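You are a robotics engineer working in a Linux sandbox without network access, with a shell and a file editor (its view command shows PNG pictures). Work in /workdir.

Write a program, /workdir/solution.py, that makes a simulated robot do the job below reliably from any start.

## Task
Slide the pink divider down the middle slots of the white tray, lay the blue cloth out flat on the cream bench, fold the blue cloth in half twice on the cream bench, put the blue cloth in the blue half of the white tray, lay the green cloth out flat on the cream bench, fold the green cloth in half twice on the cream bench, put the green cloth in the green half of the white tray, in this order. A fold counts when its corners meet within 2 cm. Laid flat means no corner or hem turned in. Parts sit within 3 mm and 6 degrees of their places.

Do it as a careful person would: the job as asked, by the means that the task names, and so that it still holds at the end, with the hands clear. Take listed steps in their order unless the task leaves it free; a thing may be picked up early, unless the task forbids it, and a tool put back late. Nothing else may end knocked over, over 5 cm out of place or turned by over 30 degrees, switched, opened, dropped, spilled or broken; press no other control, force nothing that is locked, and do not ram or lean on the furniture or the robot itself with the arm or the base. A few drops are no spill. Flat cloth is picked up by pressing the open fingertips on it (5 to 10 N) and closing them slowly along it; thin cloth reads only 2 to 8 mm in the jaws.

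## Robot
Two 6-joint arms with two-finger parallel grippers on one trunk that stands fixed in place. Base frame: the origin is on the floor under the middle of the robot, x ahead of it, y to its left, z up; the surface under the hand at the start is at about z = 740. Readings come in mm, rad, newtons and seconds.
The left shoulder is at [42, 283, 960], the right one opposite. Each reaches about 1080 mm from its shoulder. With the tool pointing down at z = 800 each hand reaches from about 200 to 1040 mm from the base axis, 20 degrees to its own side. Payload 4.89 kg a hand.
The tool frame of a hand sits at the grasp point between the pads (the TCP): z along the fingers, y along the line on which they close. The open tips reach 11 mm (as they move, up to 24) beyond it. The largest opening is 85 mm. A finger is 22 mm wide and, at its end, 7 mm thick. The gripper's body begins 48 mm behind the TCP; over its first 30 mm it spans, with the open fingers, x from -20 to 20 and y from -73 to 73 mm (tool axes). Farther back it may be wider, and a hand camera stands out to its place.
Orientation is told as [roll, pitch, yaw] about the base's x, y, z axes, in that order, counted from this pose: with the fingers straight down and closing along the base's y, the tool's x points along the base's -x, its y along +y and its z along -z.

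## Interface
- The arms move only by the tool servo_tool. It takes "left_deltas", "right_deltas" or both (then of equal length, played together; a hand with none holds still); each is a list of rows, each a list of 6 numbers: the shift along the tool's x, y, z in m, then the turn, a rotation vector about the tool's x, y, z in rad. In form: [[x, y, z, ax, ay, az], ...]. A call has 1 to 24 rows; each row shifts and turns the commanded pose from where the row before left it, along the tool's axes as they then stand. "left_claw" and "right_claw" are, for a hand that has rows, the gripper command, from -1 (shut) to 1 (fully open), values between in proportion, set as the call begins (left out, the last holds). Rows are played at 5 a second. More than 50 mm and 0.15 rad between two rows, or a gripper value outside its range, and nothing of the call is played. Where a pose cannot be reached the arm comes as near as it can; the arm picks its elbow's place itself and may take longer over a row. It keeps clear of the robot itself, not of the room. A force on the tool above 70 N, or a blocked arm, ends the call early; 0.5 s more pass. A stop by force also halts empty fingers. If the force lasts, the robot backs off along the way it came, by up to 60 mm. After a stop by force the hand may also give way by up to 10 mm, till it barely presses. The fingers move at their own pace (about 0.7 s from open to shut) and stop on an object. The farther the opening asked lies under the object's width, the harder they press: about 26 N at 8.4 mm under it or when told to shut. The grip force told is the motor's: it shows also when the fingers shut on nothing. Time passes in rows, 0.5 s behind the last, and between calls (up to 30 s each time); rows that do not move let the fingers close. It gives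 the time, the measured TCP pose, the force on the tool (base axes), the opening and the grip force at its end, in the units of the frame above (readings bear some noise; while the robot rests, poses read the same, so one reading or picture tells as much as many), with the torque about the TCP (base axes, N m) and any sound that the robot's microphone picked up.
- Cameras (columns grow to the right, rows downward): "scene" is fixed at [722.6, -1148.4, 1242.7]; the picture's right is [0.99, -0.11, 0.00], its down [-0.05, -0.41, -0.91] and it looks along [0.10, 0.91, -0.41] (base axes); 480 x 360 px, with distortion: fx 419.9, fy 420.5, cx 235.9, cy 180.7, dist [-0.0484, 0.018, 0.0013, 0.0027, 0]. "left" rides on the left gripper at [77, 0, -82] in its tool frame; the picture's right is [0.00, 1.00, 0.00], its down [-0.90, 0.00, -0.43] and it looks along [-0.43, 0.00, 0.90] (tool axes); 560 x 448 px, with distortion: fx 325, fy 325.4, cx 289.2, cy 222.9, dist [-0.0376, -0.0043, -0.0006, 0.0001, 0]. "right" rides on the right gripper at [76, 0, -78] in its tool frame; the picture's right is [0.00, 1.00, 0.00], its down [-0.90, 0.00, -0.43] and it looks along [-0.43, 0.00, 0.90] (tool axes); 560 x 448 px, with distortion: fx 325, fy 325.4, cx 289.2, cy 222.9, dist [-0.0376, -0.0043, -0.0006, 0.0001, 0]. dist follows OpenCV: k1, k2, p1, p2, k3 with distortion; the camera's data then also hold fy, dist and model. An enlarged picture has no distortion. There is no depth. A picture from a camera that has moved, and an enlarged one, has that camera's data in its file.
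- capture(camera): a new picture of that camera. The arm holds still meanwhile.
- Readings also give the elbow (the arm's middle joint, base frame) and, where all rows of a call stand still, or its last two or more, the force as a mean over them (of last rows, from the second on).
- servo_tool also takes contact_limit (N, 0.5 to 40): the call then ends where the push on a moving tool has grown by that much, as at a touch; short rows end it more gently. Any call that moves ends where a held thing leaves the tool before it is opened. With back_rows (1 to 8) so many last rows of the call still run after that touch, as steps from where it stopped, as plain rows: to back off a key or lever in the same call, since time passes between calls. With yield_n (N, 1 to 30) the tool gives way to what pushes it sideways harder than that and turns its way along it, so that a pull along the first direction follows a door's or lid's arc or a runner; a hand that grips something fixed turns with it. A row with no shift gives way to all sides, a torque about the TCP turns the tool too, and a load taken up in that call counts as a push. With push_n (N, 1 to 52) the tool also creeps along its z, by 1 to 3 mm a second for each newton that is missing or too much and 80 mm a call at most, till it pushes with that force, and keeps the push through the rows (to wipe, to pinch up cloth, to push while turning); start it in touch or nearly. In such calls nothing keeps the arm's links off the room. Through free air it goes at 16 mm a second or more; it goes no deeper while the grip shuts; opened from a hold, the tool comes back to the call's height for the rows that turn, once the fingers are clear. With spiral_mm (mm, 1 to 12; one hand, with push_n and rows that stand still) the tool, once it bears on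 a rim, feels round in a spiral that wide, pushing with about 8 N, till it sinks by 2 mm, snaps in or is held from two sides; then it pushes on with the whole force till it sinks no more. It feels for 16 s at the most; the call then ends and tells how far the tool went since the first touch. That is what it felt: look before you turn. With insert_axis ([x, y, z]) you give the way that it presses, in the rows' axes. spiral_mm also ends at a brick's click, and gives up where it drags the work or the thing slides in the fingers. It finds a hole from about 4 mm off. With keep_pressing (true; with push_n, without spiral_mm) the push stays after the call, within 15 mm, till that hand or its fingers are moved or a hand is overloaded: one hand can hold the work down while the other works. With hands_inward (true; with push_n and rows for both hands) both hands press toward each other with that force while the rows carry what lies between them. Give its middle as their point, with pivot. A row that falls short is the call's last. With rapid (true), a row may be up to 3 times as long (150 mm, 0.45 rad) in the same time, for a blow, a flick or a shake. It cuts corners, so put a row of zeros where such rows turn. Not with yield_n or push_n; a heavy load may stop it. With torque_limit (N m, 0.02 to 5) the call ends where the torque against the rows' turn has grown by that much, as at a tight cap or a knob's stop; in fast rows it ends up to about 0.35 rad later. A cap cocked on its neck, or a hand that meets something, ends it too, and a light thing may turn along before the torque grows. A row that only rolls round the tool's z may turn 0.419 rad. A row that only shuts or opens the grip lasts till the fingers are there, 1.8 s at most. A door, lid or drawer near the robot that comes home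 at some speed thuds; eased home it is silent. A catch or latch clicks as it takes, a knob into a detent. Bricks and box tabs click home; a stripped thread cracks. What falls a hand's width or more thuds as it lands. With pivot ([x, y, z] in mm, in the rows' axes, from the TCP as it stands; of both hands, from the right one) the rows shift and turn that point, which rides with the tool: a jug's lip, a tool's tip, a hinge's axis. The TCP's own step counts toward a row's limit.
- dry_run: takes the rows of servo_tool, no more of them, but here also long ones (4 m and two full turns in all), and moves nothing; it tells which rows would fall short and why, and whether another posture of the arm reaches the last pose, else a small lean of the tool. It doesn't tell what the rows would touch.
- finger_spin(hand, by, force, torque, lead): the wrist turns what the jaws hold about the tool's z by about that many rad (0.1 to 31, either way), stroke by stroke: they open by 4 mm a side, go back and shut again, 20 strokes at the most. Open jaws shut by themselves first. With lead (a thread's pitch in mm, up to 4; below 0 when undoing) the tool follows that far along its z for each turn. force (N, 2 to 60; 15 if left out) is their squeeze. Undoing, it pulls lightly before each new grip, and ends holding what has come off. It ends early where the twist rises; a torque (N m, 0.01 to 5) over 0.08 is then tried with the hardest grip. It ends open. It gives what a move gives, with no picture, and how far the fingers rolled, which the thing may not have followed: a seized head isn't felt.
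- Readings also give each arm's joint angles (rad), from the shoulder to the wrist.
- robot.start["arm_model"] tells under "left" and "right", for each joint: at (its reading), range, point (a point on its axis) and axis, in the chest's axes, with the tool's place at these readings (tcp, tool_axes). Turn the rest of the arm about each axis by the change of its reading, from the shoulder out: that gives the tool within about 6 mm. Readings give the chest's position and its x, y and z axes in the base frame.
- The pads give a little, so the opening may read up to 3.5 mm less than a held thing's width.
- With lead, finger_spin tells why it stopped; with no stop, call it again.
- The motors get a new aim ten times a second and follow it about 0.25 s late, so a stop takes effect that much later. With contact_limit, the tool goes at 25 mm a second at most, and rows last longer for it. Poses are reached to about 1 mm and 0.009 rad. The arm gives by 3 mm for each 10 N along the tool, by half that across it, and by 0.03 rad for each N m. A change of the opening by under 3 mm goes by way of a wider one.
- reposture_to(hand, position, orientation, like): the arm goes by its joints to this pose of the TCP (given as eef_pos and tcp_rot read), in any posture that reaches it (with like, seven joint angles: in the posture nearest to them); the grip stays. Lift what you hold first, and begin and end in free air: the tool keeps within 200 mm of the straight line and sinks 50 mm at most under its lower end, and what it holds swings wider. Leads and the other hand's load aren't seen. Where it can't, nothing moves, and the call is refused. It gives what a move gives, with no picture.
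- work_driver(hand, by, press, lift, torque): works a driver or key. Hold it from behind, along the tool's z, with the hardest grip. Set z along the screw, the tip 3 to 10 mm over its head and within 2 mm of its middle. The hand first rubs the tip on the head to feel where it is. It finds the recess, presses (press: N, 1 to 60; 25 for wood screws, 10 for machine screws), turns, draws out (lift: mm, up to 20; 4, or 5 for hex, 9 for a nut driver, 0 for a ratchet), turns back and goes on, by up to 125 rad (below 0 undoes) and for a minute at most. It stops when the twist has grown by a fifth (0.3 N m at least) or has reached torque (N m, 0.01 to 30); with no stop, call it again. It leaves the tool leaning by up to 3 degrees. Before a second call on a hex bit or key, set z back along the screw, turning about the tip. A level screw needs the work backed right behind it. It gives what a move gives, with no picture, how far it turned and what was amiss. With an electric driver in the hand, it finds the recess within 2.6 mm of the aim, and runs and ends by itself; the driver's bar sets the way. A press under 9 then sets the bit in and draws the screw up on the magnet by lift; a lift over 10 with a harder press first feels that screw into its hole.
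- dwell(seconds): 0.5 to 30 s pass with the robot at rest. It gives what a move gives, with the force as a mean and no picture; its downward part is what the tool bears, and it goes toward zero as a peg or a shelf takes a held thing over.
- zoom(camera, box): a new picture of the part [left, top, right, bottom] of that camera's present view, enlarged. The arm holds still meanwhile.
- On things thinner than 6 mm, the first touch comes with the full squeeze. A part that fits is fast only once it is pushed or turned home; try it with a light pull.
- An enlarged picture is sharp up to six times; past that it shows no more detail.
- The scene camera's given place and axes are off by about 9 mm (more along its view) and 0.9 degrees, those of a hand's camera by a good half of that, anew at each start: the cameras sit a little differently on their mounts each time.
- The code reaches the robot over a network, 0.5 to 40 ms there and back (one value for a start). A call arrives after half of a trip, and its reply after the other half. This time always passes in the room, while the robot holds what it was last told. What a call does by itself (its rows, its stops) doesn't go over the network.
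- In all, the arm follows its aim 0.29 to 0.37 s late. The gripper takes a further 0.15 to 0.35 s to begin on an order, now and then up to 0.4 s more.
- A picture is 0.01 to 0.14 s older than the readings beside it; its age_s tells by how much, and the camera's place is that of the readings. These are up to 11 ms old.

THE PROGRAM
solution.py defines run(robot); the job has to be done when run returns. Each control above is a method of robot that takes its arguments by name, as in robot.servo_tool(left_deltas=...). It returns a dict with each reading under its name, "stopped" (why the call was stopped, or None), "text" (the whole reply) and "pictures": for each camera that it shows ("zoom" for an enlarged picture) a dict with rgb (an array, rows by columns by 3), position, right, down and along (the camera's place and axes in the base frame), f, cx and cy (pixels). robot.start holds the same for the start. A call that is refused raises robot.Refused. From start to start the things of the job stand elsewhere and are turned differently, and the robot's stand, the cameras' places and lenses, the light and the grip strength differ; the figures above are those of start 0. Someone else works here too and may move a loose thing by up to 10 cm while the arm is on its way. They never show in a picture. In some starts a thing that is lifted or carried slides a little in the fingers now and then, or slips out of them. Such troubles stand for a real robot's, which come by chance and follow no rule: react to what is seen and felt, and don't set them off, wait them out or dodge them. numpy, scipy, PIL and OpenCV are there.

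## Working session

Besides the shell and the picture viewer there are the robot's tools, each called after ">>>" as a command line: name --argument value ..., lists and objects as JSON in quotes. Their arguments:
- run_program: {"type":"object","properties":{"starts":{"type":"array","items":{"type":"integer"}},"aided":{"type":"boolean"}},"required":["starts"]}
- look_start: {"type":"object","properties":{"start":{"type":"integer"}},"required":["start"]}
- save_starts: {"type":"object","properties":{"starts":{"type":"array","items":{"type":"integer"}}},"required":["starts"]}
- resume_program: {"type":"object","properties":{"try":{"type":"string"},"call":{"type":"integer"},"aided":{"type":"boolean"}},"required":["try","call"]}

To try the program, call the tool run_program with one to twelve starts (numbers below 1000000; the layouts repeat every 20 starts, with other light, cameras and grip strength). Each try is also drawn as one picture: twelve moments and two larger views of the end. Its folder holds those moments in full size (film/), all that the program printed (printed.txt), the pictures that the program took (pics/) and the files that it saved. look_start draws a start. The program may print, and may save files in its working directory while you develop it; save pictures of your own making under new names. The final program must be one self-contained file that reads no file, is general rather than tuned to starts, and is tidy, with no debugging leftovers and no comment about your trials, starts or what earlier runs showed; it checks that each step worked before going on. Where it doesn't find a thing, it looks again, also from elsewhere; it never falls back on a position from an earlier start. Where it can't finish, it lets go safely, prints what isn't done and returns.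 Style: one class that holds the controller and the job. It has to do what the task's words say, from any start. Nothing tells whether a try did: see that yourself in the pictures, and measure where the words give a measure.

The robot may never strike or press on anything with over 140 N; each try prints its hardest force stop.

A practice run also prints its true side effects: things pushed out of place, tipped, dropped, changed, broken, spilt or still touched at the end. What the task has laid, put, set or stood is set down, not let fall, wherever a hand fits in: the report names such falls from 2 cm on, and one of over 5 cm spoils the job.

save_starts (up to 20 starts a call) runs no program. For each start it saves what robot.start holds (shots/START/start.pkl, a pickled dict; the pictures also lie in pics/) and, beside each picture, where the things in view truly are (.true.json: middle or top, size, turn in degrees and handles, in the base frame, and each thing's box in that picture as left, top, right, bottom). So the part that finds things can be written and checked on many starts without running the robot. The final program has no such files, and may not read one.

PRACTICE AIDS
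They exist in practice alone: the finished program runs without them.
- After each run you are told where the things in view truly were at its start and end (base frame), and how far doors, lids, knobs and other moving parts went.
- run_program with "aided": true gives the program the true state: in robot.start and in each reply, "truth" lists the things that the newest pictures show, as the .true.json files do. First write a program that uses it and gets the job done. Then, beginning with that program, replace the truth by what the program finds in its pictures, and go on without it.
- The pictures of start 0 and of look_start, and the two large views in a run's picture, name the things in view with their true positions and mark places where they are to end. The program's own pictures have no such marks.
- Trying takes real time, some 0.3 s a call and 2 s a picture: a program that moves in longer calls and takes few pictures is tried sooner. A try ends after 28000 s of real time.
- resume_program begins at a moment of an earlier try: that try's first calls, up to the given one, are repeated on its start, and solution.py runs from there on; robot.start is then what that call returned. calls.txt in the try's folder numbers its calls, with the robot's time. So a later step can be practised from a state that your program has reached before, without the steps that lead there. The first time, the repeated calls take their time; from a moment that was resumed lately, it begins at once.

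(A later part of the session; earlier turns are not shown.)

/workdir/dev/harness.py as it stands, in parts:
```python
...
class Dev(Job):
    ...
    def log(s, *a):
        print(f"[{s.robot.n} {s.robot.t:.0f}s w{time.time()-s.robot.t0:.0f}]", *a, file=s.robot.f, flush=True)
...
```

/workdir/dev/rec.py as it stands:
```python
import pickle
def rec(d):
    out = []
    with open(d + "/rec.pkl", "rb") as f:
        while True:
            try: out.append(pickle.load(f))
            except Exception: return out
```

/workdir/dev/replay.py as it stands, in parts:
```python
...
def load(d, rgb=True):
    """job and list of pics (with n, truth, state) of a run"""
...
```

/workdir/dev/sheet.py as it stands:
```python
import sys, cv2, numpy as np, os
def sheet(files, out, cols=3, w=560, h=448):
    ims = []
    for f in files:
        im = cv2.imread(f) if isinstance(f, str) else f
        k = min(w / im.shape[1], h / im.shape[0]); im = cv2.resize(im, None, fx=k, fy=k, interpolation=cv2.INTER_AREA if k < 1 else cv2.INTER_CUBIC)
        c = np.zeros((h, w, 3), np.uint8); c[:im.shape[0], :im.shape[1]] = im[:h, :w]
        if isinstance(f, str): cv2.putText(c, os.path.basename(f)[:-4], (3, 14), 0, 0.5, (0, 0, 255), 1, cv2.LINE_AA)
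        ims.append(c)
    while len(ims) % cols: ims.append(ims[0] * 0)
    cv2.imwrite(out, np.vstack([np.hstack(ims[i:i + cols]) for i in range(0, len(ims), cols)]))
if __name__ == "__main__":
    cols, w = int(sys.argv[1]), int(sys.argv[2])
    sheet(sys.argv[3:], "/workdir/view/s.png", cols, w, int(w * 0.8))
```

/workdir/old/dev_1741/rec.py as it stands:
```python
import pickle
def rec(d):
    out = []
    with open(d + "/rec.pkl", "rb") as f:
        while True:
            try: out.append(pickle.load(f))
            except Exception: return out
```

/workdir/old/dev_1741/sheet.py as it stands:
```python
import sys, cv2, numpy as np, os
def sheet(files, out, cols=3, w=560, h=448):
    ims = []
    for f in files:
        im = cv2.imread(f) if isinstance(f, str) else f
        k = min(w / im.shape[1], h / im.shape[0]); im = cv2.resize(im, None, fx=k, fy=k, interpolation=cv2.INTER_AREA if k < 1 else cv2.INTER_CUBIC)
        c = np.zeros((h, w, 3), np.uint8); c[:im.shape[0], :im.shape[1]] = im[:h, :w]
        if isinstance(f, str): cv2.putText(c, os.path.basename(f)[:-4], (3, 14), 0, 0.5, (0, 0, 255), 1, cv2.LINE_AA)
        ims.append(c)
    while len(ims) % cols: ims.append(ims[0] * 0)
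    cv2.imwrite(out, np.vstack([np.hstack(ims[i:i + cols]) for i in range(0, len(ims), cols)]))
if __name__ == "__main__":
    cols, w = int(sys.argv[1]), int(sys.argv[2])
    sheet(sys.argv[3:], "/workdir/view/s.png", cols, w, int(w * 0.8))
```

>>> run_program --starts '[0,1,2,3,4,5,6,7,8,9,10,11]' --aided true

```text
start 0: the program ran to its end; ended at 454 s after 241 calls; force stops 0; side effects: none; picture: runs/035_start0/film.png
truly, at the start (base frame, mm): pink divider middle [882.0, -98.0, 769.0], turned -117.0 degrees; blue cloth middle [591.0, 192.0, 758.0], its own corners [[541.0, 289.0, 742.0], [538.0, 195.0, 741.0], [585.0, 93.0, 741.0], [669.0, 233.0, 742.0]], 31% lying open; cream bench top [768.0, -76.0, 740.0], turned -90.0 degrees; blue half of the white tray top [582.0, -386.0, 743.0], turned -90.0 degrees; green cloth middle [808.0, 244.0, 755.0], its own corners [[793.0, 214.0, 745.0], [809.0, 119.0, 741.0], [855.0, 172.0, 741.0], [855.0, 356.0, 741.0]], 37% lying open; green half of the white tray top [774.0, -386.0, 743.0], turned -90.0 degrees; white cloth tray middle [678.0, -386.0, 758.0], turned -90.0 degrees
truly, at the end (base frame, mm): pink divider middle [882.0, -98.0, 769.0], turned -117.0 degrees; blue cloth middle [576.0, -374.0, 747.0], its own corners [[515.0, -305.0, 745.0], [513.0, -313.0, 753.0], [513.0, -310.0, 746.0], [514.0, -309.0, 745.0]], 26% lying open; cream bench top [768.0, -76.0, 740.0], turned -90.0 degrees; blue half of the white tray top [582.0, -386.0, 743.0], turned -90.0 degrees; green cloth middle [771.0, -371.0, 747.0], its own corners [[708.0, -302.0, 746.0], [715.0, -304.0, 745.0], [705.0, -309.0, 749.0], [708.0, -307.0, 747.0]], 27% lying open; green half of the white tray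 top [774.0, -386.0, 743.0], turned -90.0 degrees; white cloth tray middle [678.0, -386.0, 758.0], turned -90.0 degrees; wooden stand middle [882.0, -98.0, 749.0], turned -117.0 degrees; orange club t-shirt middle [671.0, 648.0, 785.0], its own corners (two of the hem, then the upper outer ends) [[630.0, 577.0, 742.0], [657.0, 615.0, 741.0], [790.0, 589.0, 745.0], [702.0, 582.0, 744.0]], the middle of its top edge [697.0, 645.0, 841.0], 14% lying open

start 1: the program ran to its end; ended at 507 s after 260 calls; force stops 0; side effects: none; picture: runs/035_start1/film.png
truly, at the start (base frame, mm): pink divider middle [885.0, -176.0, 769.0], turned -54.0 degrees; blue cloth middle [591.0, 192.0, 758.0], its own corners [[541.0, 289.0, 742.0], [538.0, 195.0, 741.0], [585.0, 93.0, 741.0], [669.0, 233.0, 742.0]], 31% lying open; cream bench top [768.0, -76.0, 740.0], turned -90.0 degrees; blue half of the white tray top [582.0, -386.0, 743.0], turned -90.0 degrees; green cloth middle [808.0, 244.0, 755.0], its own corners [[793.0, 214.0, 745.0], [809.0, 119.0, 741.0], [855.0, 172.0, 741.0], [855.0, 356.0, 741.0]], 37% lying open; green half of the white tray top [774.0, -386.0, 743.0], turned -90.0 degrees; white cloth tray middle [678.0, -386.0, 758.0], turned -90.0 degrees; wooden stand middle [885.0, -176.0, 749.0], turned -54.0 degrees
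truly, at the end (base frame, mm): pink divider middle [885.0, -176.0, 769.0], turned -54.0 degrees; blue cloth middle [577.0, -369.0, 751.0], its own corners [[515.0, -300.0, 746.0], [518.0, -310.0, 761.0], [518.0, -308.0, 753.0], [515.0, -307.0, 749.0]], 25% lying open; cream bench top [768.0, -76.0, 740.0], turned -90.0 degrees; blue half of the white tray top [582.0, -386.0, 743.0], turned -90.0 degrees; green cloth middle [770.0, -371.0, 747.0], its own corners [[706.0, -308.0, 748.0], [714.0, -305.0, 747.0], [713.0, -305.0, 746.0], [716.0, -303.0, 745.0]], 26% lying open; green half of the white tray top [774.0, -386.0, 743.0], turned -90.0 degrees; white cloth tray middle [678.0, -386.0, 758.0], turned -90.0 degrees; wooden stand middle [885.0, -176.0, 749.0], turned -54.0 degrees; orange club t-shirt middle [671.0, 648.0, 785.0], its own corners (two of the hem, then the upper outer ends) [[630.0, 577.0, 742.0], [657.0, 615.0, 741.0], [790.0, 589.0, 745.0], [702.0, 582.0, 744.0]], the middle of its top edge [697.0, 645.0, 841.0], 14% lying open

start 2: the program ran to its end; ended at 428 s after 227 calls; force stops 0; side effects: none; picture: runs/035_start2/film.png
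truly, at the start (base frame, mm): pink divider middle [886.0, -69.0, 769.0], turned -53.0 degrees; blue cloth middle [591.0, 192.0, 758.0], its own corners [[541.0, 289.0, 742.0], [538.0, 195.0, 741.0], [585.0, 93.0, 741.0], [669.0, 233.0, 742.0]], 31% lying open; cream bench top [768.0, -76.0, 740.0], turned -90.0 degrees; blue half of the white tray top [582.0, -386.0, 743.0], turned -90.0 degrees; green cloth middle [808.0, 244.0, 755.0], its own corners [[793.0, 214.0, 745.0], [809.0, 119.0, 741.0], [855.0, 172.0, 741.0], [855.0, 356.0, 741.0]], 37% lying open; green half of the white tray top [774.0, -386.0, 743.0], turned -90.0 degrees; white cloth tray middle [678.0, -386.0, 758.0], turned -90.0 degrees
truly, at the end (base frame, mm): pink divider middle [886.0, -69.0, 769.0], turned -53.0 degrees; blue cloth middle [576.0, -369.0, 751.0], its own corners [[517.0, -305.0, 749.0], [512.0, -310.0, 749.0], [518.0, -297.0, 745.0], [516.0, -307.0, 749.0]], 25% lying open; cream bench top [768.0, -76.0, 740.0], turned -90.0 degrees; blue half of the white tray top [582.0, -386.0, 743.0], turned -90.0 degrees; green cloth middle [770.0, -368.0, 747.0], its own corners [[709.0, -304.0, 745.0], [717.0, -297.0, 745.0], [704.0, -309.0, 749.0], [710.0, -303.0, 746.0]], 26% lying open; green half of the white tray top [774.0, -386.0, 743.0], turned -90.0 degrees; white cloth tray middle [678.0, -386.0, 758.0], turned -90.0 degrees; wooden stand middle [886.0, -69.0, 749.0], turned -53.0 degrees; orange club t-shirt middle [671.0, 648.0, 785.0], its own corners (two of the hem, then the upper outer ends) [[630.0, 577.0, 742.0], [657.0, 615.0, 741.0], [790.0, 589.0, 745.0], [702.0, 582.0, 744.0]], the middle of its top edge [697.0, 645.0, 841.0], 14% lying open

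start 3: the program ran to its end; ended at 446 s after 238 calls; force stops 0; side effects: none; picture: runs/035_start3/film.png
truly, at the start (base frame, mm): pink divider middle [910.0, -86.0, 769.0], turned -82.0 degrees; blue cloth middle [591.0, 192.0, 758.0], its own corners [[541.0, 290.0, 742.0], [538.0, 196.0, 741.0], [584.0, 94.0, 741.0], [669.0, 233.0, 742.0]], 31% lying open; cream bench top [768.0, -76.0, 740.0], turned -90.0 degrees; blue half of the white tray top [582.0, -386.0, 743.0], turned -90.0 degrees; green cloth middle [808.0, 245.0, 755.0], its own corners [[793.0, 214.0, 745.0], [809.0, 119.0, 741.0], [855.0, 172.0, 741.0], [855.0, 357.0, 741.0]], 37% lying open; green half of the white tray top [774.0, -386.0, 743.0], turned -90.0 degrees; white cloth tray middle [678.0, -386.0, 758.0], turned -90.0 degrees; wooden stand middle [910.0, -86.0, 749.0], turned -82.0 degrees; orange club t-shirt middle [671.0, 648.0, 785.0], its own corners (two of the hem, then the upper outer ends) [[630.0, 577.0, 742.0], [656.0, 616.0, 741.0], [789.0, 590.0, 745.0], [702.0, 583.0, 744.0]], the middle of its top edge [697.0, 646.0, 841.0], 14% lying open
truly, at the end (base frame, mm): pink divider middle [910.0, -86.0, 769.0], turned -82.0 degrees; blue cloth middle [581.0, -372.0, 749.0], its own corners [[529.0, -296.0, 752.0], [514.0, -316.0, 751.0], [515.0, -312.0, 747.0], [518.0, -311.0, 747.0]], 26% lying open; cream bench top [768.0, -76.0, 740.0], turned -90.0 degrees; blue half of the white tray top [582.0, -386.0, 743.0], turned -90.0 degrees; green cloth middle [765.0, -370.0, 751.0], its own corners [[707.0, -304.0, 747.0], [708.0, -315.0, 754.0], [706.0, -320.0, 752.0], [712.0, -308.0, 751.0]], 27% lying open; green half of the white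 tray top [774.0, -386.0, 743.0], turned -90.0 degrees; white cloth tray middle [678.0, -386.0, 758.0], turned -90.0 degrees; wooden stand middle [910.0, -86.0, 749.0], turned -82.0 degrees; orange club t-shirt middle [671.0, 648.0, 785.0], its own corners (two of the hem, then the upper outer ends) [[630.0, 577.0, 742.0], [656.0, 616.0, 741.0], [789.0, 590.0, 745.0], [702.0, 583.0, 744.0]], the middle of its top edge [697.0, 646.0, 841.0], 14% lying open

start 4: the program ran to its end; ended at 413 s after 223 calls; force stops 0; side effects: none; picture: runs/035_start4/film.png
truly, at the start (base frame, mm): pink divider middle [907.0, -119.0, 769.0], turned -115.0 degrees; blue cloth middle [591.0, 192.0, 758.0], its own corners [[541.0, 290.0, 742.0], [538.0, 196.0, 741.0], [584.0, 94.0, 741.0], [669.0, 233.0, 742.0]], 31% lying open; cream bench top [768.0, -76.0, 740.0], turned -90.0 degrees; blue half of the white tray top [582.0, -386.0, 743.0], turned -90.0 degrees; green cloth middle [808.0, 245.0, 755.0], its own corners [[793.0, 214.0, 745.0], [809.0, 119.0, 741.0], [855.0, 172.0, 741.0], [855.0, 357.0, 741.0]], 37% lying open; green half of the white tray top [774.0, -386.0, 743.0], turned -90.0 degrees; white cloth tray middle [678.0, -386.0, 758.0], turned -90.0 degrees
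truly, at the end (base frame, mm): pink divider middle [907.0, -119.0, 769.0], turned -115.0 degrees; blue cloth middle [583.0, -361.0, 750.0], its own corners [[524.0, -296.0, 753.0], [515.0, -311.0, 753.0], [516.0, -302.0, 752.0], [520.0, -304.0, 750.0]], 26% lying open; cream bench top [768.0, -76.0, 740.0], turned -90.0 degrees; blue half of the white tray top [582.0, -386.0, 743.0], turned -90.0 degrees; green cloth middle [767.0, -375.0, 747.0], its own corners [[711.0, -309.0, 748.0], [711.0, -306.0, 746.0], [710.0, -302.0, 745.0], [712.0, -311.0, 749.0]], 27% lying open; green half of the white tray top [774.0, -386.0, 743.0], turned -90.0 degrees; white cloth tray middle [678.0, -386.0, 758.0], turned -90.0 degrees; wooden stand middle [907.0, -119.0, 749.0], turned -115.0 degrees; orange club t-shirt middle [671.0, 648.0, 785.0], its own corners (two of the hem, then the upper outer ends) [[630.0, 577.0, 742.0], [656.0, 616.0, 741.0], [789.0, 590.0, 745.0], [702.0, 583.0, 744.0]], the middle of its top edge [697.0, 646.0, 841.0], 14% lying open

start 5: the program ran to its end; ended at 445 s after 236 calls; force stops 0; side effects: none; picture: runs/035_start5/film.png
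truly, at the start (base frame, mm): pink divider middle [869.0, -150.0, 769.0], turned -118.0 degrees; blue cloth middle [591.0, 192.0, 758.0], its own corners [[541.0, 289.0, 742.0], [538.0, 195.0, 741.0], [585.0, 93.0, 741.0], [669.0, 233.0, 742.0]], 31% lying open; cream bench top [768.0, -76.0, 740.0], turned -90.0 degrees; blue half of the white tray top [582.0, -386.0, 743.0], turned -90.0 degrees; green cloth middle [808.0, 244.0, 755.0], its own corners [[793.0, 214.0, 745.0], [809.0, 119.0, 741.0], [855.0, 172.0, 741.0], [855.0, 356.0, 741.0]], 37% lying open; green half of the white tray top [774.0, -386.0, 743.0], turned -90.0 degrees; white cloth tray middle [678.0, -386.0, 758.0], turned -90.0 degrees; orange club t-shirt middle [671.0, 648.0, 785.0], its own corners (two of the hem, then the upper outer ends) [[630.0, 577.0, 742.0], [657.0, 615.0, 741.0], [790.0, 589.0, 745.0], [702.0, 582.0, 744.0]], the middle of its top edge [697.0, 645.0, 841.0], 14% lying open
truly, at the end (base frame, mm): pink divider middle [869.0, -150.0, 769.0], turned -118.0 degrees; blue cloth middle [581.0, -377.0, 749.0], its own corners [[527.0, -299.0, 745.0], [590.0, -360.0, 765.0], [516.0, -312.0, 746.0], [520.0, -312.0, 745.0]], 26% lying open; cream bench top [768.0, -76.0, 740.0], turned -90.0 degrees; blue half of the white tray top [582.0, -386.0, 743.0], turned -90.0 degrees; green cloth middle [767.0, -376.0, 753.0], its own corners [[715.0, -299.0, 745.0], [715.0, -314.0, 748.0], [715.0, -313.0, 747.0], [713.0, -309.0, 746.0]], 24% lying open; green half of the white tray top [774.0, -386.0, 743.0], turned -90.0 degrees; white cloth tray middle [678.0, -386.0, 758.0], turned -90.0 degrees; wooden stand middle [869.0, -150.0, 749.0], turned -118.0 degrees; orange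 club t-shirt middle [671.0, 648.0, 785.0], its own corners (two of the hem, then the upper outer ends) [[630.0, 577.0, 742.0], [657.0, 615.0, 741.0], [790.0, 589.0, 745.0], [702.0, 582.0, 744.0]], the middle of its top edge [697.0, 645.0, 841.0], 14% lying open

start 6: the program ran to its end; ended at 344 s after 182 calls; force stops 0; side effects: none; picture: runs/035_start6/film.png
truly, at the start (base frame, mm): pink divider middle [834.0, 20.0, 769.0], turned -71.0 degrees; blue cloth middle [591.0, 192.0, 758.0], its own corners [[541.0, 290.0, 742.0], [538.0, 196.0, 741.0], [584.0, 94.0, 741.0], [669.0, 233.0, 742.0]], 31% lying open; cream bench top [768.0, -76.0, 740.0], turned -90.0 degrees; blue half of the white tray top [582.0, -386.0, 743.0], turned -90.0 degrees; green cloth middle [808.0, 245.0, 755.0], its own corners [[793.0, 214.0, 745.0], [809.0, 119.0, 741.0], [855.0, 172.0, 741.0], [855.0, 357.0, 741.0]], 37% lying open; green half of the white tray top [774.0, -386.0, 743.0], turned -90.0 degrees; white cloth tray middle [678.0, -386.0, 758.0], turned -90.0 degrees; wooden stand middle [834.0, 20.0, 749.0], turned -71.0 degrees
truly, at the end (base frame, mm): pink divider middle [856.0, -59.0, 769.0], turned -21.0 degrees; blue cloth middle [576.0, -376.0, 747.0], its own corners [[515.0, -308.0, 745.0], [516.0, -312.0, 756.0], [515.0, -309.0, 746.0], [515.0, -309.0, 745.0]], 26% lying open; cream bench top [768.0, -76.0, 740.0], turned -90.0 degrees; blue half of the white tray top [582.0, -386.0, 743.0], turned -90.0 degrees; green cloth middle [568.0, -72.0, 742.0], its own corners [[431.0, -12.0, 735.0], [433.0, -10.0, 736.0], [704.0, -6.0, 742.0], [704.0, -11.0, 741.0]], 50% lying open; green half of the white tray top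 [774.0, -386.0, 743.0], turned -90.0 degrees; orange club t-shirt middle [671.0, 648.0, 785.0], its own corners (two of the hem, then the upper outer ends) [[630.0, 577.0, 742.0], [656.0, 616.0, 741.0], [789.0, 590.0, 745.0], [702.0, 583.0, 744.0]], the middle of its top edge [697.0, 646.0, 841.0], 14% lying open; wooden stand middle [847.0, -55.0, 749.0], turned -21.0 degrees

start 7: the program ran to its end; ended at 445 s after 238 calls; force stops 0; side effects: none; picture: runs/035_start7/film.png
truly, at the start (base frame, mm): pink divider middle [902.0, -150.0, 769.0], turned -94.0 degrees; blue cloth middle [591.0, 192.0, 758.0], its own corners [[541.0, 289.0, 742.0], [538.0, 195.0, 741.0], [585.0, 93.0, 741.0], [669.0, 233.0, 742.0]], 31% lying open; cream bench top [768.0, -76.0, 740.0], turned -90.0 degrees; blue half of the white tray top [582.0, -386.0, 743.0], turned -90.0 degrees; green cloth middle [808.0, 244.0, 755.0], its own corners [[793.0, 214.0, 745.0], [809.0, 119.0, 741.0], [855.0, 172.0, 741.0], [855.0, 356.0, 741.0]], 37% lying open; green half of the white tray top [774.0, -386.0, 743.0], turned -90.0 degrees; white cloth tray middle [678.0, -386.0, 758.0], turned -90.0 degrees; wooden stand middle [902.0, -150.0, 749.0], turned -94.0 degrees
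truly, at the end (base frame, mm): pink divider middle [902.0, -150.0, 769.0], turned -94.0 degrees; blue cloth middle [573.0, -373.0, 749.0], its own corners [[516.0, -305.0, 748.0], [513.0, -307.0, 748.0], [512.0, -305.0, 745.0], [517.0, -307.0, 749.0]], 26% lying open; cream bench top [768.0, -76.0, 740.0], turned -90.0 degrees; blue half of the white tray top [582.0, -386.0, 743.0], turned -90.0 degrees; green cloth middle [769.0, -369.0, 752.0], its own corners [[705.0, -311.0, 762.0], [708.0, -315.0, 759.0], [731.0, -297.0, 758.0], [705.0, -316.0, 761.0]], 24% lying open; green half of the white tray top [774.0, -386.0, 743.0], turned -90.0 degrees; white cloth tray middle [678.0, -386.0, 758.0], turned -90.0 degrees; wooden stand middle [902.0, -150.0, 749.0], turned -94.0 degrees; orange club t-shirt middle [671.0, 648.0, 785.0], its own corners (two of the hem, then the upper outer ends) [[630.0, 577.0, 742.0], [657.0, 615.0, 741.0], [790.0, 589.0, 745.0], [702.0, 582.0, 744.0]], the middle of its top edge [697.0, 645.0, 841.0], 14% lying open

start 8: the program ran to its end; ended at 438 s after 237 calls; force stops 0; side effects: none; picture: runs/035_start8/film.png
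truly, at the start (base frame, mm): pink divider middle [887.0, -18.0, 769.0], turned -70.0 degrees; blue cloth middle [591.0, 192.0, 758.0], its own corners [[541.0, 290.0, 742.0], [538.0, 196.0, 741.0], [584.0, 94.0, 741.0], [669.0, 233.0, 742.0]], 31% lying open; cream bench top [768.0, -76.0, 740.0], turned -90.0 degrees; blue half of the white tray top [582.0, -386.0, 743.0], turned -90.0 degrees; green cloth middle [808.0, 245.0, 755.0], its own corners [[793.0, 214.0, 745.0], [809.0, 119.0, 741.0], [855.0, 172.0, 741.0], [855.0, 357.0, 741.0]], 37% lying open; green half of the white tray top [774.0, -386.0, 743.0], turned -90.0 degrees; white cloth tray middle [678.0, -386.0, 758.0], turned -90.0 degrees; wooden stand middle [887.0, -18.0, 749.0], turned -70.0 degrees
truly, at the end (base frame, mm): pink divider middle [887.0, -18.0, 769.0], turned -70.0 degrees; blue cloth middle [572.0, -374.0, 747.0], its own corners [[509.0, -307.0, 745.0], [512.0, -307.0, 745.0], [512.0, -312.0, 748.0], [516.0, -309.0, 748.0]], 27% lying open; cream bench top [768.0, -76.0, 740.0], turned -90.0 degrees; blue half of the white tray top [582.0, -386.0, 743.0], turned -90.0 degrees; green cloth middle [768.0, -371.0, 747.0], its own corners [[707.0, -309.0, 749.0], [709.0, -305.0, 745.0], [713.0, -303.0, 745.0], [708.0, -314.0, 750.0]], 26% lying open; green half of the white tray top [774.0, -386.0, 743.0], turned -90.0 degrees; white cloth tray middle [678.0, -386.0, 758.0], turned -90.0 degrees; orange club t-shirt middle [671.0, 648.0, 785.0], its own corners (two of the hem, then the upper outer ends) [[630.0, 577.0, 742.0], [656.0, 616.0, 741.0], [789.0, 590.0, 745.0], [702.0, 583.0, 744.0]], the middle of its top edge [697.0, 646.0, 841.0], 14% lying open; wooden stand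 middle [887.0, -18.0, 749.0], turned -70.0 degrees

start 9: the program ran to its end; ended at 427 s after 227 calls; force stops 0; side effects: none; picture: runs/035_start9/film.png
truly, at the start (base frame, mm): pink divider middle [888.0, -93.0, 769.0], turned -53.0 degrees; blue cloth middle [591.0, 192.0, 758.0], its own corners [[541.0, 289.0, 742.0], [538.0, 195.0, 741.0], [585.0, 93.0, 741.0], [669.0, 233.0, 742.0]], 31% lying open; cream bench top [768.0, -76.0, 740.0], turned -90.0 degrees; blue half of the white tray top [582.0, -386.0, 743.0], turned -90.0 degrees; green cloth middle [808.0, 244.0, 755.0], its own corners [[793.0, 214.0, 745.0], [809.0, 119.0, 741.0], [855.0, 172.0, 741.0], [855.0, 356.0, 741.0]], 37% lying open; green half of the white tray top [774.0, -386.0, 743.0], turned -90.0 degrees; white cloth tray middle [678.0, -386.0, 758.0], turned -90.0 degrees
truly, at the end (base frame, mm): pink divider middle [888.0, -93.0, 769.0], turned -53.0 degrees; blue cloth middle [576.0, -373.0, 747.0], its own corners [[514.0, -306.0, 746.0], [515.0, -311.0, 751.0], [514.0, -309.0, 748.0], [514.0, -306.0, 747.0]], 27% lying open; cream bench top [768.0, -76.0, 740.0], turned -90.0 degrees; blue half of the white tray top [582.0, -386.0, 743.0], turned -90.0 degrees; green cloth middle [771.0, -375.0, 747.0], its own corners [[711.0, -308.0, 748.0], [709.0, -312.0, 745.0], [711.0, -306.0, 745.0], [712.0, -313.0, 749.0]], 26% lying open; green half of the white tray top [774.0, -386.0, 743.0], turned -90.0 degrees; white cloth tray middle [678.0, -386.0, 758.0], turned -90.0 degrees; wooden stand middle [888.0, -93.0, 749.0], turned -53.0 degrees; orange club t-shirt middle [671.0, 648.0, 785.0], its own corners (two of the hem, then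 the upper outer ends) [[630.0, 577.0, 742.0], [657.0, 615.0, 741.0], [790.0, 589.0, 745.0], [702.0, 582.0, 744.0]], the middle of its top edge [697.0, 645.0, 841.0], 14% lying open

start 10: the program ran to its end; ended at 426 s after 226 calls; force stops 0; side effects: none; picture: runs/035_start10/film.png
truly, at the start (base frame, mm): pink divider middle [883.0, 18.0, 769.0], turned -77.0 degrees; blue cloth middle [591.0, 192.0, 758.0], its own corners [[541.0, 289.0, 742.0], [538.0, 195.0, 741.0], [585.0, 93.0, 741.0], [669.0, 233.0, 742.0]], 31% lying open; cream bench top [768.0, -76.0, 740.0], turned -90.0 degrees; blue half of the white tray top [582.0, -386.0, 743.0], turned -90.0 degrees; green cloth middle [808.0, 244.0, 755.0], its own corners [[793.0, 214.0, 745.0], [809.0, 119.0, 741.0], [855.0, 172.0, 741.0], [855.0, 356.0, 741.0]], 37% lying open; green half of the white tray top [774.0, -386.0, 743.0], turned -90.0 degrees; white cloth tray middle [678.0, -386.0, 758.0], turned -90.0 degrees
truly, at the end (base frame, mm): pink divider middle [883.0, 18.0, 769.0], turned -77.0 degrees; blue cloth middle [576.0, -377.0, 751.0], its own corners [[515.0, -313.0, 745.0], [515.0, -317.0, 745.0], [517.0, -315.0, 750.0], [519.0, -316.0, 749.0]], 25% lying open; cream bench top [768.0, -76.0, 740.0], turned -90.0 degrees; blue half of the white tray top [582.0, -386.0, 743.0], turned -90.0 degrees; green cloth middle [770.0, -371.0, 747.0], its own corners [[707.0, -307.0, 748.0], [708.0, -307.0, 745.0], [710.0, -302.0, 745.0], [708.0, -313.0, 749.0]], 26% lying open; green half of the white tray top [774.0, -386.0, 743.0], turned -90.0 degrees; white cloth tray middle [678.0, -386.0, 758.0], turned -90.0 degrees; orange club t-shirt middle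 [671.0, 648.0, 785.0], its own corners (two of the hem, then the upper outer ends) [[630.0, 577.0, 742.0], [657.0, 615.0, 741.0], [790.0, 589.0, 745.0], [702.0, 582.0, 744.0]], the middle of its top edge [697.0, 645.0, 841.0], 14% lying open

start 11: the program ran to its end; ended at 447 s after 235 calls; force stops 0; side effects: none; picture: runs/035_start11/film.png
truly, at the start (base frame, mm): pink divider middle [896.0, -152.0, 769.0], turned -107.0 degrees; blue cloth middle [591.0, 192.0, 758.0], its own corners [[541.0, 289.0, 742.0], [538.0, 195.0, 741.0], [585.0, 93.0, 741.0], [669.0, 233.0, 742.0]], 31% lying open; cream bench top [768.0, -76.0, 740.0], turned -90.0 degrees; blue half of the white tray top [582.0, -386.0, 743.0], turned -90.0 degrees; green cloth middle [808.0, 244.0, 755.0], its own corners [[793.0, 214.0, 745.0], [809.0, 119.0, 741.0], [855.0, 172.0, 741.0], [855.0, 356.0, 741.0]], 37% lying open; green half of the white tray top [774.0, -386.0, 743.0], turned -90.0 degrees; white cloth tray middle [678.0, -386.0, 758.0], turned -90.0 degrees; orange club t-shirt middle [671.0, 648.0, 785.0], its own corners (two of the hem, then the upper outer ends) [[630.0, 577.0, 742.0], [657.0, 615.0, 741.0], [790.0, 589.0, 745.0], [702.0, 582.0, 744.0]], the middle of its top edge [697.0, 645.0, 841.0], 14% lying open
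truly, at the end (base frame, mm): pink divider middle [896.0, -152.0, 769.0], turned -107.0 degrees; blue cloth middle [579.0, -375.0, 753.0], its own corners [[517.0, -319.0, 756.0], [515.0, -320.0, 755.0], [528.0, -307.0, 745.0], [520.0, -321.0, 756.0]], 25% lying open; cream bench top [768.0, -76.0, 740.0], turned -90.0 degrees; blue half of the white tray top [582.0, -386.0, 743.0], turned -90.0 degrees; green cloth middle [769.0, -375.0, 747.0], its own corners [[708.0, -308.0, 749.0], [708.0, -310.0, 745.0], [711.0, -304.0, 745.0], [709.0, -314.0, 750.0]], 26% lying open; green half of the white tray top [774.0, -386.0, 743.0], turned -90.0 degrees; white cloth tray middle [678.0, -386.0, 758.0], turned -90.0 degrees; wooden stand middle [896.0, -152.0, 749.0], turned -107.0 degrees; orange club t-shirt middle [671.0, 648.0, 785.0], its own corners (two of the hem, then the upper outer ends) [[630.0, 577.0, 742.0], [657.0, 615.0, 741.0], [790.0, 589.0, 745.0], [702.0, 582.0, 744.0]], the middle of its top edge [697.0, 645.0, 841.0], 14% lying open
```

```bash
cd /workdir; cat > dev/brief.py <<'E'
import sys, glob, re
for d in sorted(glob.glob(f"/workdir/runs/{sys.argv[1]}_*"), key=lambda d: int(d.split("start")[1])):
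    out = []
    for l in open(d + "/log.txt"):
        m = re.match(r"\[(\d+) (\d+)s w(\d+)\] (.*)", l.rstrip())
        if not m: continue
        n, t, w, l = m.groups()
        if l.startswith("pinched"): out.append("w" + "/".join(re.findall(r" w([0-9.]+)", l)))
        elif l.startswith("drape"): out.append("d")
        elif l.startswith(("TROUBLE", "CRASH")): out.append(f"#{n}!" + l[:130])
        elif l.startswith("*"): out.append(("\n  " if l.startswith(("*blue", "*green")) else "") + re.sub(r"\s+", " ", l[1:]).replace("[ ", "["))
    print(d.split("_")[-1], f"{t}s w{w}:", " ".join(out).replace("d d", "dd").replace("d d", "dd"))
E
python3 dev/brief.py 035
```

```text
start0 454s w1117: 
  blue 28 18 45 ddd w1.9/1.3 in [2 16 20] [2 10 21] m1 [5 5] w2.0/2.0 in [2 13 24] [3 -111 24] m2 10 w3.3 m2 17 m2 26 m2 26 m2 11 
  green 20 8 66 ddddd w1.8/1.6 in [1 3 17] [1 5 14] m1 [5 5] w1.8/1.9 in [2 14 22] [3 -114 21] m2 6 w3.1 m2 22 m2 61 m2 26 m2 12
start1 507s w1245: 
  blue 20 18 45 dddddd w1.6/1.6 in [1 18 14] [1 13 14] m1 [9 4] w2.0/2.1 in [2 13 24] [0 -111 24] m2 22 w3.1 m2 11 m2 16 m2 13 m2 18 
  green 28 32 66 dddd w1.9/1.6 in [2 26 17] [2 26 21] m1 [8 12] w2.2/2.1 in [2 13 20] [-4 -109 19] m2 7 w2.9 m2 20 m2 50 m2 23 m2 12
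start2 428s w1054: 
  blue 28 8 45 dddd w1.7/1.6 in [2 0 24] [3 -3 29] m1 [6 19] w1.9/2.2 in [1 13 21] [4 -110 20] m2 6 w3.2 m2 12 m2 15 m2 10 m2 15 
  green 20 32 66 dd w1.7/1.8 in [0 28 12] [2 25 19] m1 [8 4] w2.0/2.4 in [1 13 15] [2 -106 20] m2 8 w3.0 m2 17 m2 44 m2 28 m2 18
start3 446s w1124: 
  blue 20 8 66 ddd w1.6/1.4 in [2 8 15] [1 2 12] m1 [8 3] w2.1/1.9 in [1 14 24] [-4 -111 24] m2 10 w3.1 m2 18 m2 63 m2 38 m2 25 
  green 28 18 30 dddd w1.6/1.5 in [2 17 23] [1 12 14] m1 [6 8] w1.9/2.1 in [1 20 3] [0 -111 20] m2 22 w3.3 m2 19 m2 22 m2 22 m2 17
start4 413s w1060: 
  blue 28 32 66 ddd w1.5/1.5 in [2 30 21] [2 23 21] m1 [8 5] w2.1/2.1 in [1 14 23] [5 -111 23] m2 9 w3.1 m2 23 m2 82 m2 45 m2 17 
  green 20 18 30 ddd w1.4/1.7 in [1 17 8] [1 10 14] m1 [6 7] w2.0/2.2 in [2 9 24] [-2 -108 26] m2 10 w3.3 m2 5 m2 5 m2 6 m2 10
start5 445s w1129: 
  blue 20 32 66 ddd w1.6/1.3 in [1 32 12] [1 27 9] m1 [9 4] w1.8/2.0 in [2 12 26] [1 -107 26] m2 10 w3.0 m2 17 m2 73 m2 86 m2 90 
  green 28 8 30 dddd w1.4/1.4 in [3 4 25] [1 -1 15] m1 [10 6] w2.2/1.7 in [2 13 19] [4 -108 22] m2 10 w3.1 m2 10 m2 7 m2 7 m2 15
start6 344s w832: 
  blue 28 18 30 ddd w1.5/1.4 in [3 14 26] [2 9 21] m1 [3 6] w1.9/1.9 in [2 10 24] [0 -106 25] m2 8 w3.3 m2 12 m2 13 m2 13 m2 12 
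  green 20 8 55 ddd w1.7/1.6 in [1 4 12] [1 6 12] m1 [4 5] #182!CRASH move:227 < travel:258 < clamp:888 < fold:912 < one:1034 < main:1041 < run:1020 RuntimeError('the hands would meet')
start7 444s w1101: 
  blue 20 18 30 dddd w1.6/1.6 in [1 15 14] [1 16 18] m1 [2 14] w2.2/2.1 in [1 11 19] [2 -111 17] m2 7 w3.3 m2 6 m2 5 m2 6 m2 7 
  green 28 32 55 ddd w2.0/1.7 in [2 25 20] [2 25 18] m1 [7 7] w2.0/1.9 in [2 11 19] [2 -107 20] m2 7 w3.3 m2 15 m2 29 m2 34 m2 32
start8 438s w1077: 
  blue 28 8 30 dddd w1.4/1.5 in [2 -4 14] [2 6 23] m1 [4 5] w2.1/1.8 in [2 9 16] [3 -107 15] m2 8 w3.2 m2 11 m2 6 m2 7 m2 8 
  green 20 32 55 ddd w1.8/1.3 in [2 29 10] [1 26 10] m1 [9 4] w2.0/2.0 in [2 7 23] [1 -107 23] m2 6 w3.1 m2 23 m2 35 m2 35 m2 13
start9 427s w1078: 
  blue 20 8 55 ddd w1.6/1.5 in [1 7 15] [0 3 4] m1 [7 4] w1.9/2.0 in [2 12 24] [4 -109 23] m2 8 w3.2 m2 28 m2 17 m2 35 m2 7 
  green 28 18 45 ddd w1.6/1.5 in [2 14 24] [1 8 20] m1 [7 6] w2.0/2.0 in [2 7 23] [3 -109 23] m2 6 w3.1 m2 15 m2 9 m2 17 m2 8
start10 426s w1104: 
  blue 28 32 55 ddd w1.8/1.5 in [2 28 23] [2 28 22] m1 [6 4] w1.9/1.9 in [3 16 21] [4 -113 22] m2 9 w3.4 m2 20 m2 30 m2 25 m2 6 
  green 20 18 45 ddd w1.8/1.6 in [1 19 10] [1 10 13] m1 [6 6] w2.0/1.9 in [2 14 18] [10 -112 19] m2 9 w3.1 m2 13 m2 15 m2 14 m2 12
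start11 447s w1108: 
  blue 20 32 55 dddd w1.7/1.8 in [2 28 13] [-6 27 17] m1 [8 17] w1.9/2.1 in [1 11 21] [0 -111 24] m2 8 w2.6 m2 18 m2 32 m2 42 m2 21 
  green 28 8 45 ddd w1.7/1.7 in [2 4 24] [1 -3 21] m1 [7 6] w2.2/1.6 in [2 11 23] [2 -107 25] m2 9 w3.3 m2 13 m2 15 m2 17 m2 11
```

```bash
cd /workdir; python3 - <<'E'
import sys; sys.path.insert(0,'dev')
from rec import rec
import numpy as np
last=None
for n,name,kw,r,p in rec('runs/035_start6'):
    for t in r.get('truth') or []:
        if t['name']=='wooden stand':
            if last!=(t['centre'],t['yaw']): print(n,name,t['centre'],t['yaw'],r.get('left_eef_pos'),r.get('right_eef_pos'))
            last=(t['centre'],t['yaw'])
E
grep -A12 "\*green" runs/035_start6/log.txt | cut -c1-150; grep -h "] edge" runs/035_*/log.txt | cut -c1-70; python3 dev/sheet.py 6 300 $(for d in runs/035_start{0,1,2,3,4,7,8,9,10}; do ls $d/pics/*zoom.png | sed -n '3p;6p'; done)
```

```text
5 servo_tool [834.0, 20.0, 749.0] -71.0 [685.7, -300.4, 940.1] [399.6, -430.4, 994.2]
127 servo_tool [799.0, -72.0, 749.0] -5.0 [645.2, -200.9, 764.7] [399.5, -429.9, 995.1]
128 servo_tool [800.0, -55.0, 749.0] -19.0 [518.2, -80.5, 764.9] [399.4, -429.9, 995.1]
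129 servo_tool [846.0, -56.0, 749.0] -20.0 [758.6, -78.8, 764.7] [399.5, -429.9, 995.1]
138 servo_tool [847.0, -55.0, 749.0] -21.0 [399.6, 431.9, 996.2] [768.0, -99.1, 759.7]
[118 219s w562] *green 20 8 55
[122 224s w571]   TRUE look [[793, 214, 745], [809, 119, 741], [855, 172, 741], [855, 357, 741]] 0.37 788.0 [ 96.4  70.2 185.  155.9]
[122 224s w571] quad [184.8 139.4 184.7 175.6] [194.9 281.2] 21.7 163
[122 224s w571] drape 58 spot [ 622. -100.] back 300
[126 232s w586] pressed 30 0.9 l:[782.8 149.7 740.7] F[-0.9  0.1  5. ] w30.4 g0.1 
[129 245s w632] slid l:[758.7 -78.8 740.7] F[-1.   0.2  6.7] w30.4 g0.4 
[132 250s w639]   TRUE look [[609, -234, 741], [775, -39, 742], [707, 25, 744], [464, -3, 741]] 0.74 778.0 [256.1  93.4 244.6 272.7]
[132 250s w639] quad [277.5 242.8 252.2 184.1] [322.1 353.9] 30.8 232
[132 250s w639] drape -54 spot [ 622. -100.] back 310
[136 258s w649] pressed 60 0.4 r:[542.8  23.5 735.7] F[-1.  -0.6  5.5] w60.9 g2.1 
[138 268s w682] slid r:[768.1 -99.1 735.7] F[-2.6  0.2  6.8] w60.9 g1.9 
[141 272s w688]   TRUE look [[522, 19, 741], [472, -217, 741], [736, -282, 741], [780, -26, 740]] 0.93 765.0 [241.2 271.9 259.8 261.9]
[141 272s w688] quad [246.  263.5 264.7 277. ] [378.3 364.9] 27.3 261
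[22 36s w52] edge [454.    0.  740.5] [1. 0. 0.]
[22 36s w59] edge [454.    0.  739.3] [1. 0. 0.]
[22 35s w58] edge [454.    4.  739.6] [1. 0. 0.]
[22 36s w52] edge [454.   -4.  740.5] [ 1. -0.  0.]
[22 36s w52] edge [454.    0.  739.2] [1. 0. 0.]
[22 36s w55] edge [454.    0.  739.5] [1. 0. 0.]
[22 35s w51] edge [456.    0.  740.1] [1. 0. 0.]
[22 35s w58] edge [454.    0.  739.8] [1. 0. 0.]
[22 35s w57] edge [454.    0.  740.6] [1. 0. 0.]
[22 35s w54] edge [454.    0.  739.5] [1. 0. 0.]
[22 36s w55] edge [452.   0. 740.] [1. 0. 0.]
[22 36s w55] edge [456.    4.  738.9] [1. 0. 0.]
```

View /workdir/view/s.png

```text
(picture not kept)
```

```bash
cd /workdir; mkdir -p old/dev_035 && cp dev/*.py old/dev_035/; cat dev/fold.py; python3 - <<'E'
import json, glob
for n in range(20):
    T={}
    for f in glob.glob(f"shots/{n}/pics/*.true.json"):
        d=json.load(open(f))
        for t in (d if isinstance(d,list) else d.get("things",[])): T[t["name"]]=t
    t=T.get("pink divider"); print(n, t and (t.get("centre"), t.get("yaw")), end="; ")
E
```

```text
    def overhang(self, colour, corners, outward, reach):
        """Slide the smooth cloth until its outward side stands this far out over the bench's edge."""
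        spot = self.work_spot(colour)
        depth = np.sort((corners - corners.mean(0)) @ outward)[2:].mean()
        self.shift(colour, corners, spot + ((self.edge - spot) @ self.inward + depth - reach) * self.inward, wrap(heading(-self.inward) - heading(outward)))

    def scooping(self, grips, out, height, gap):
        """The poses that hold the tips of the lower fingers this far out from the bench's edge and above it."""
        short = 57 - np.sqrt(57 ** 2 - max(gap / 2 - 6, 0) ** 2)
        return {hand: (self.at(point, height) - (out + 11 * abs(axes[:, 0] @ self.inward)) * self.inward + axes @ [0, np.sign(axes[2, 1]) * gap / 2, short], axes)
                for hand, (point, axes) in grips.items()}

    def clamp(self, grips):
        """Bring the lower fingers under the overhanging hem, raise it, and shut the jaws on it."""
        self.travel({hand: self.parked(hand) for hand in HANDS} | self.scooping(grips, 25, 30, 85), jaws=dict.fromkeys(grips, 85))
        self.play([self.scooping(grips, 25, -42, 85)])
        for out, height, gap in ((5, -42, 85), (5, 0, 85), (5, 4, 55), (2, 7, 25), (-4, 12, 0)):
            self.play([self.scooping(grips, out, height, gap)], speed=70, jaws=dict.fromkeys(grips, gap), rest=1)
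        self.note("pinched", grips)
        if self.zooms: self.scene(self.tip("right"), 200)
        self.held.update(dict.fromkeys(grips, "cloth"))

    def fold(self, colour, corners, inset, swing=5, tilt=42, lean=34):
        def tool(hand, degrees):
            return leaned(leaned(attitude(heading(-SIDE[hand] * line)), SIDE[hand] * line, swing), self.inward, degrees)

        def stage(part, height, degrees, on=0.0):
            return {hand: (self.at(starts[hand] + part * (ends[hand] - starts[hand]) + on * self.inward, height), tool(hand, degrees)) for hand in HANDS}

        line = np.cross(UP, self.inward)
        near, far = (sorted(pair, key=lambda point: -point @ line) for pair in np.split(corners[np.argsort(corners @ self.inward)], 2))
        starts, ends = {}, {}
        for hand, a, b in zip(HANDS, near, far):
            aside = inset * SIDE[hand] * unit(far[1] - far[0])
            starts[hand] = crossing((b + aside, a - b), (self.edge, line))
            depth = HEM - np.linalg.norm(b + aside - starts[hand]) - 5
            ends[hand] = b + aside + depth * unit(a - b)
            self.log(hand, starts[hand], ends[hand], depth)
        self.clamp({hand: (starts[hand], tool(hand, -tilt)) for hand in HANDS})
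        self.carry([stage(0.2, 62, -25), stage(0.42, 108, -5), stage(0.55, 110, 5)], speed=100)
        self.note("top"); self.caught(colour)
        if self.zooms: self.scene(self.tip("right") - 50 * UP, 260)
        self.carry([stage(0.8, 56, 30), stage(0.96, 20, lean), stage(1, 14, lean)], speed=100)
        self.note("laid"); self.show(colour)
        if self.zooms: self.scene(self.tip("right"), 200)
        self.withdraw(HANDS)

    def compartment(self, colour):
        return self.at(self.tray[:3] + (1 if colour == "green" else -1) * self.tray[4] * way(self.tray[3]), TRAY_FLOOR)

    def stow(self, colour, corners, inset, lean=22):
        def stage(run, height, degrees):
            return {hand: (self.compartment(colour) + aside + run * onward + height * UP, leaned(attitude(heading(onward) - 90), onward, degrees))}

        hand, line = "right", np.cross(UP, self.inward)
        near, far = (sorted(pair, key=lambda point: point @ line) for pair in np.split(corners[np.argsort(corners @ self.inward)], 2))
        right, left = (crossing((b, a - b), (self.edge, line)) for a, b in zip(near, far))
        point = right + inset * line
        onward = way(wrap(self.tray[3] + 90, 180, 90))
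        aside = ((point - (left + right) / 2) @ line) * np.cross(onward, UP)
        tool = attitude(heading(line))
        self.clamp({hand: (point, leaned(tool, self.inward, -42))})
        self.show(colour); self.meet(colour, 2)
        self.carry([{hand: (self.at(point + run * self.inward, height), leaned(tool, self.inward, tilt))} for run, height, tilt in ((10, 70, -30), (50, 170, 0))], speed=100)
        self.carry([stage(-58, 170, 0), stage(-58, 128, 0)], speed=130, ease=True, rest=2)
        self.show(colour); self.meet(colour, 2)
        self.scene(self.tip(hand) - 60 * UP, 220)
        self.carry([stage(-45, 108, 8), stage(0, 55, lean), stage(35, 22, lean), stage(46, 15, lean)], speed=80)
        self.note("laid", [hand]); self.show(colour); self.meet(colour, 2)
        self.withdraw([hand])

    def withdraw(self, hands):
        self.set_jaws(dict.fromkeys(hands, 20), rest=2)
        self.held = {}
        self.move({hand: [(self.tip(hand) - 32 * self.axes(hand)[:, 2] + height * UP, None) for height in (0, 40)] for hand in hands}, speed=100)
0 ([882.0, -98.0, 769.0], -117.0); 1 ([885.0, -176.0, 769.0], -54.0); 2 ([886.0, -69.0, 769.0], -53.0); 3 ([910.0, -86.0, 769.0], -82.0); 4 ([907.0, -119.0, 769.0], -115.0); 5 ([869.0, -150.0, 769.0], -118.0); 6 ([834.0, 20.0, 769.0], -71.0); 7 ([902.0, -150.0, 769.0], -94.0); 8 ([887.0, -18.0, 769.0], -70.0); 9 ([888.0, -93.0, 769.0], -53.0); 10 ([883.0, 18.0, 769.0], -77.0); 11 ([896.0, -152.0, 769.0], -107.0); 12 ([897.0, -122.0, 769.0], -71.0); 13 ([865.0, -55.0, 769.0], -103.0); 14 ([899.0, -42.0, 769.0], -65.0); 15 ([904.0, -150.0, 769.0], -108.0); 16 ([868.0, -56.0, 769.0], -105.0); 17 ([871.0, -9.0, 769.0], -120.0); 18 ([857.0, 8.0, 769.0], -75.0); 19 ([870.0, -97.0, 769.0], -83.0); 
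```

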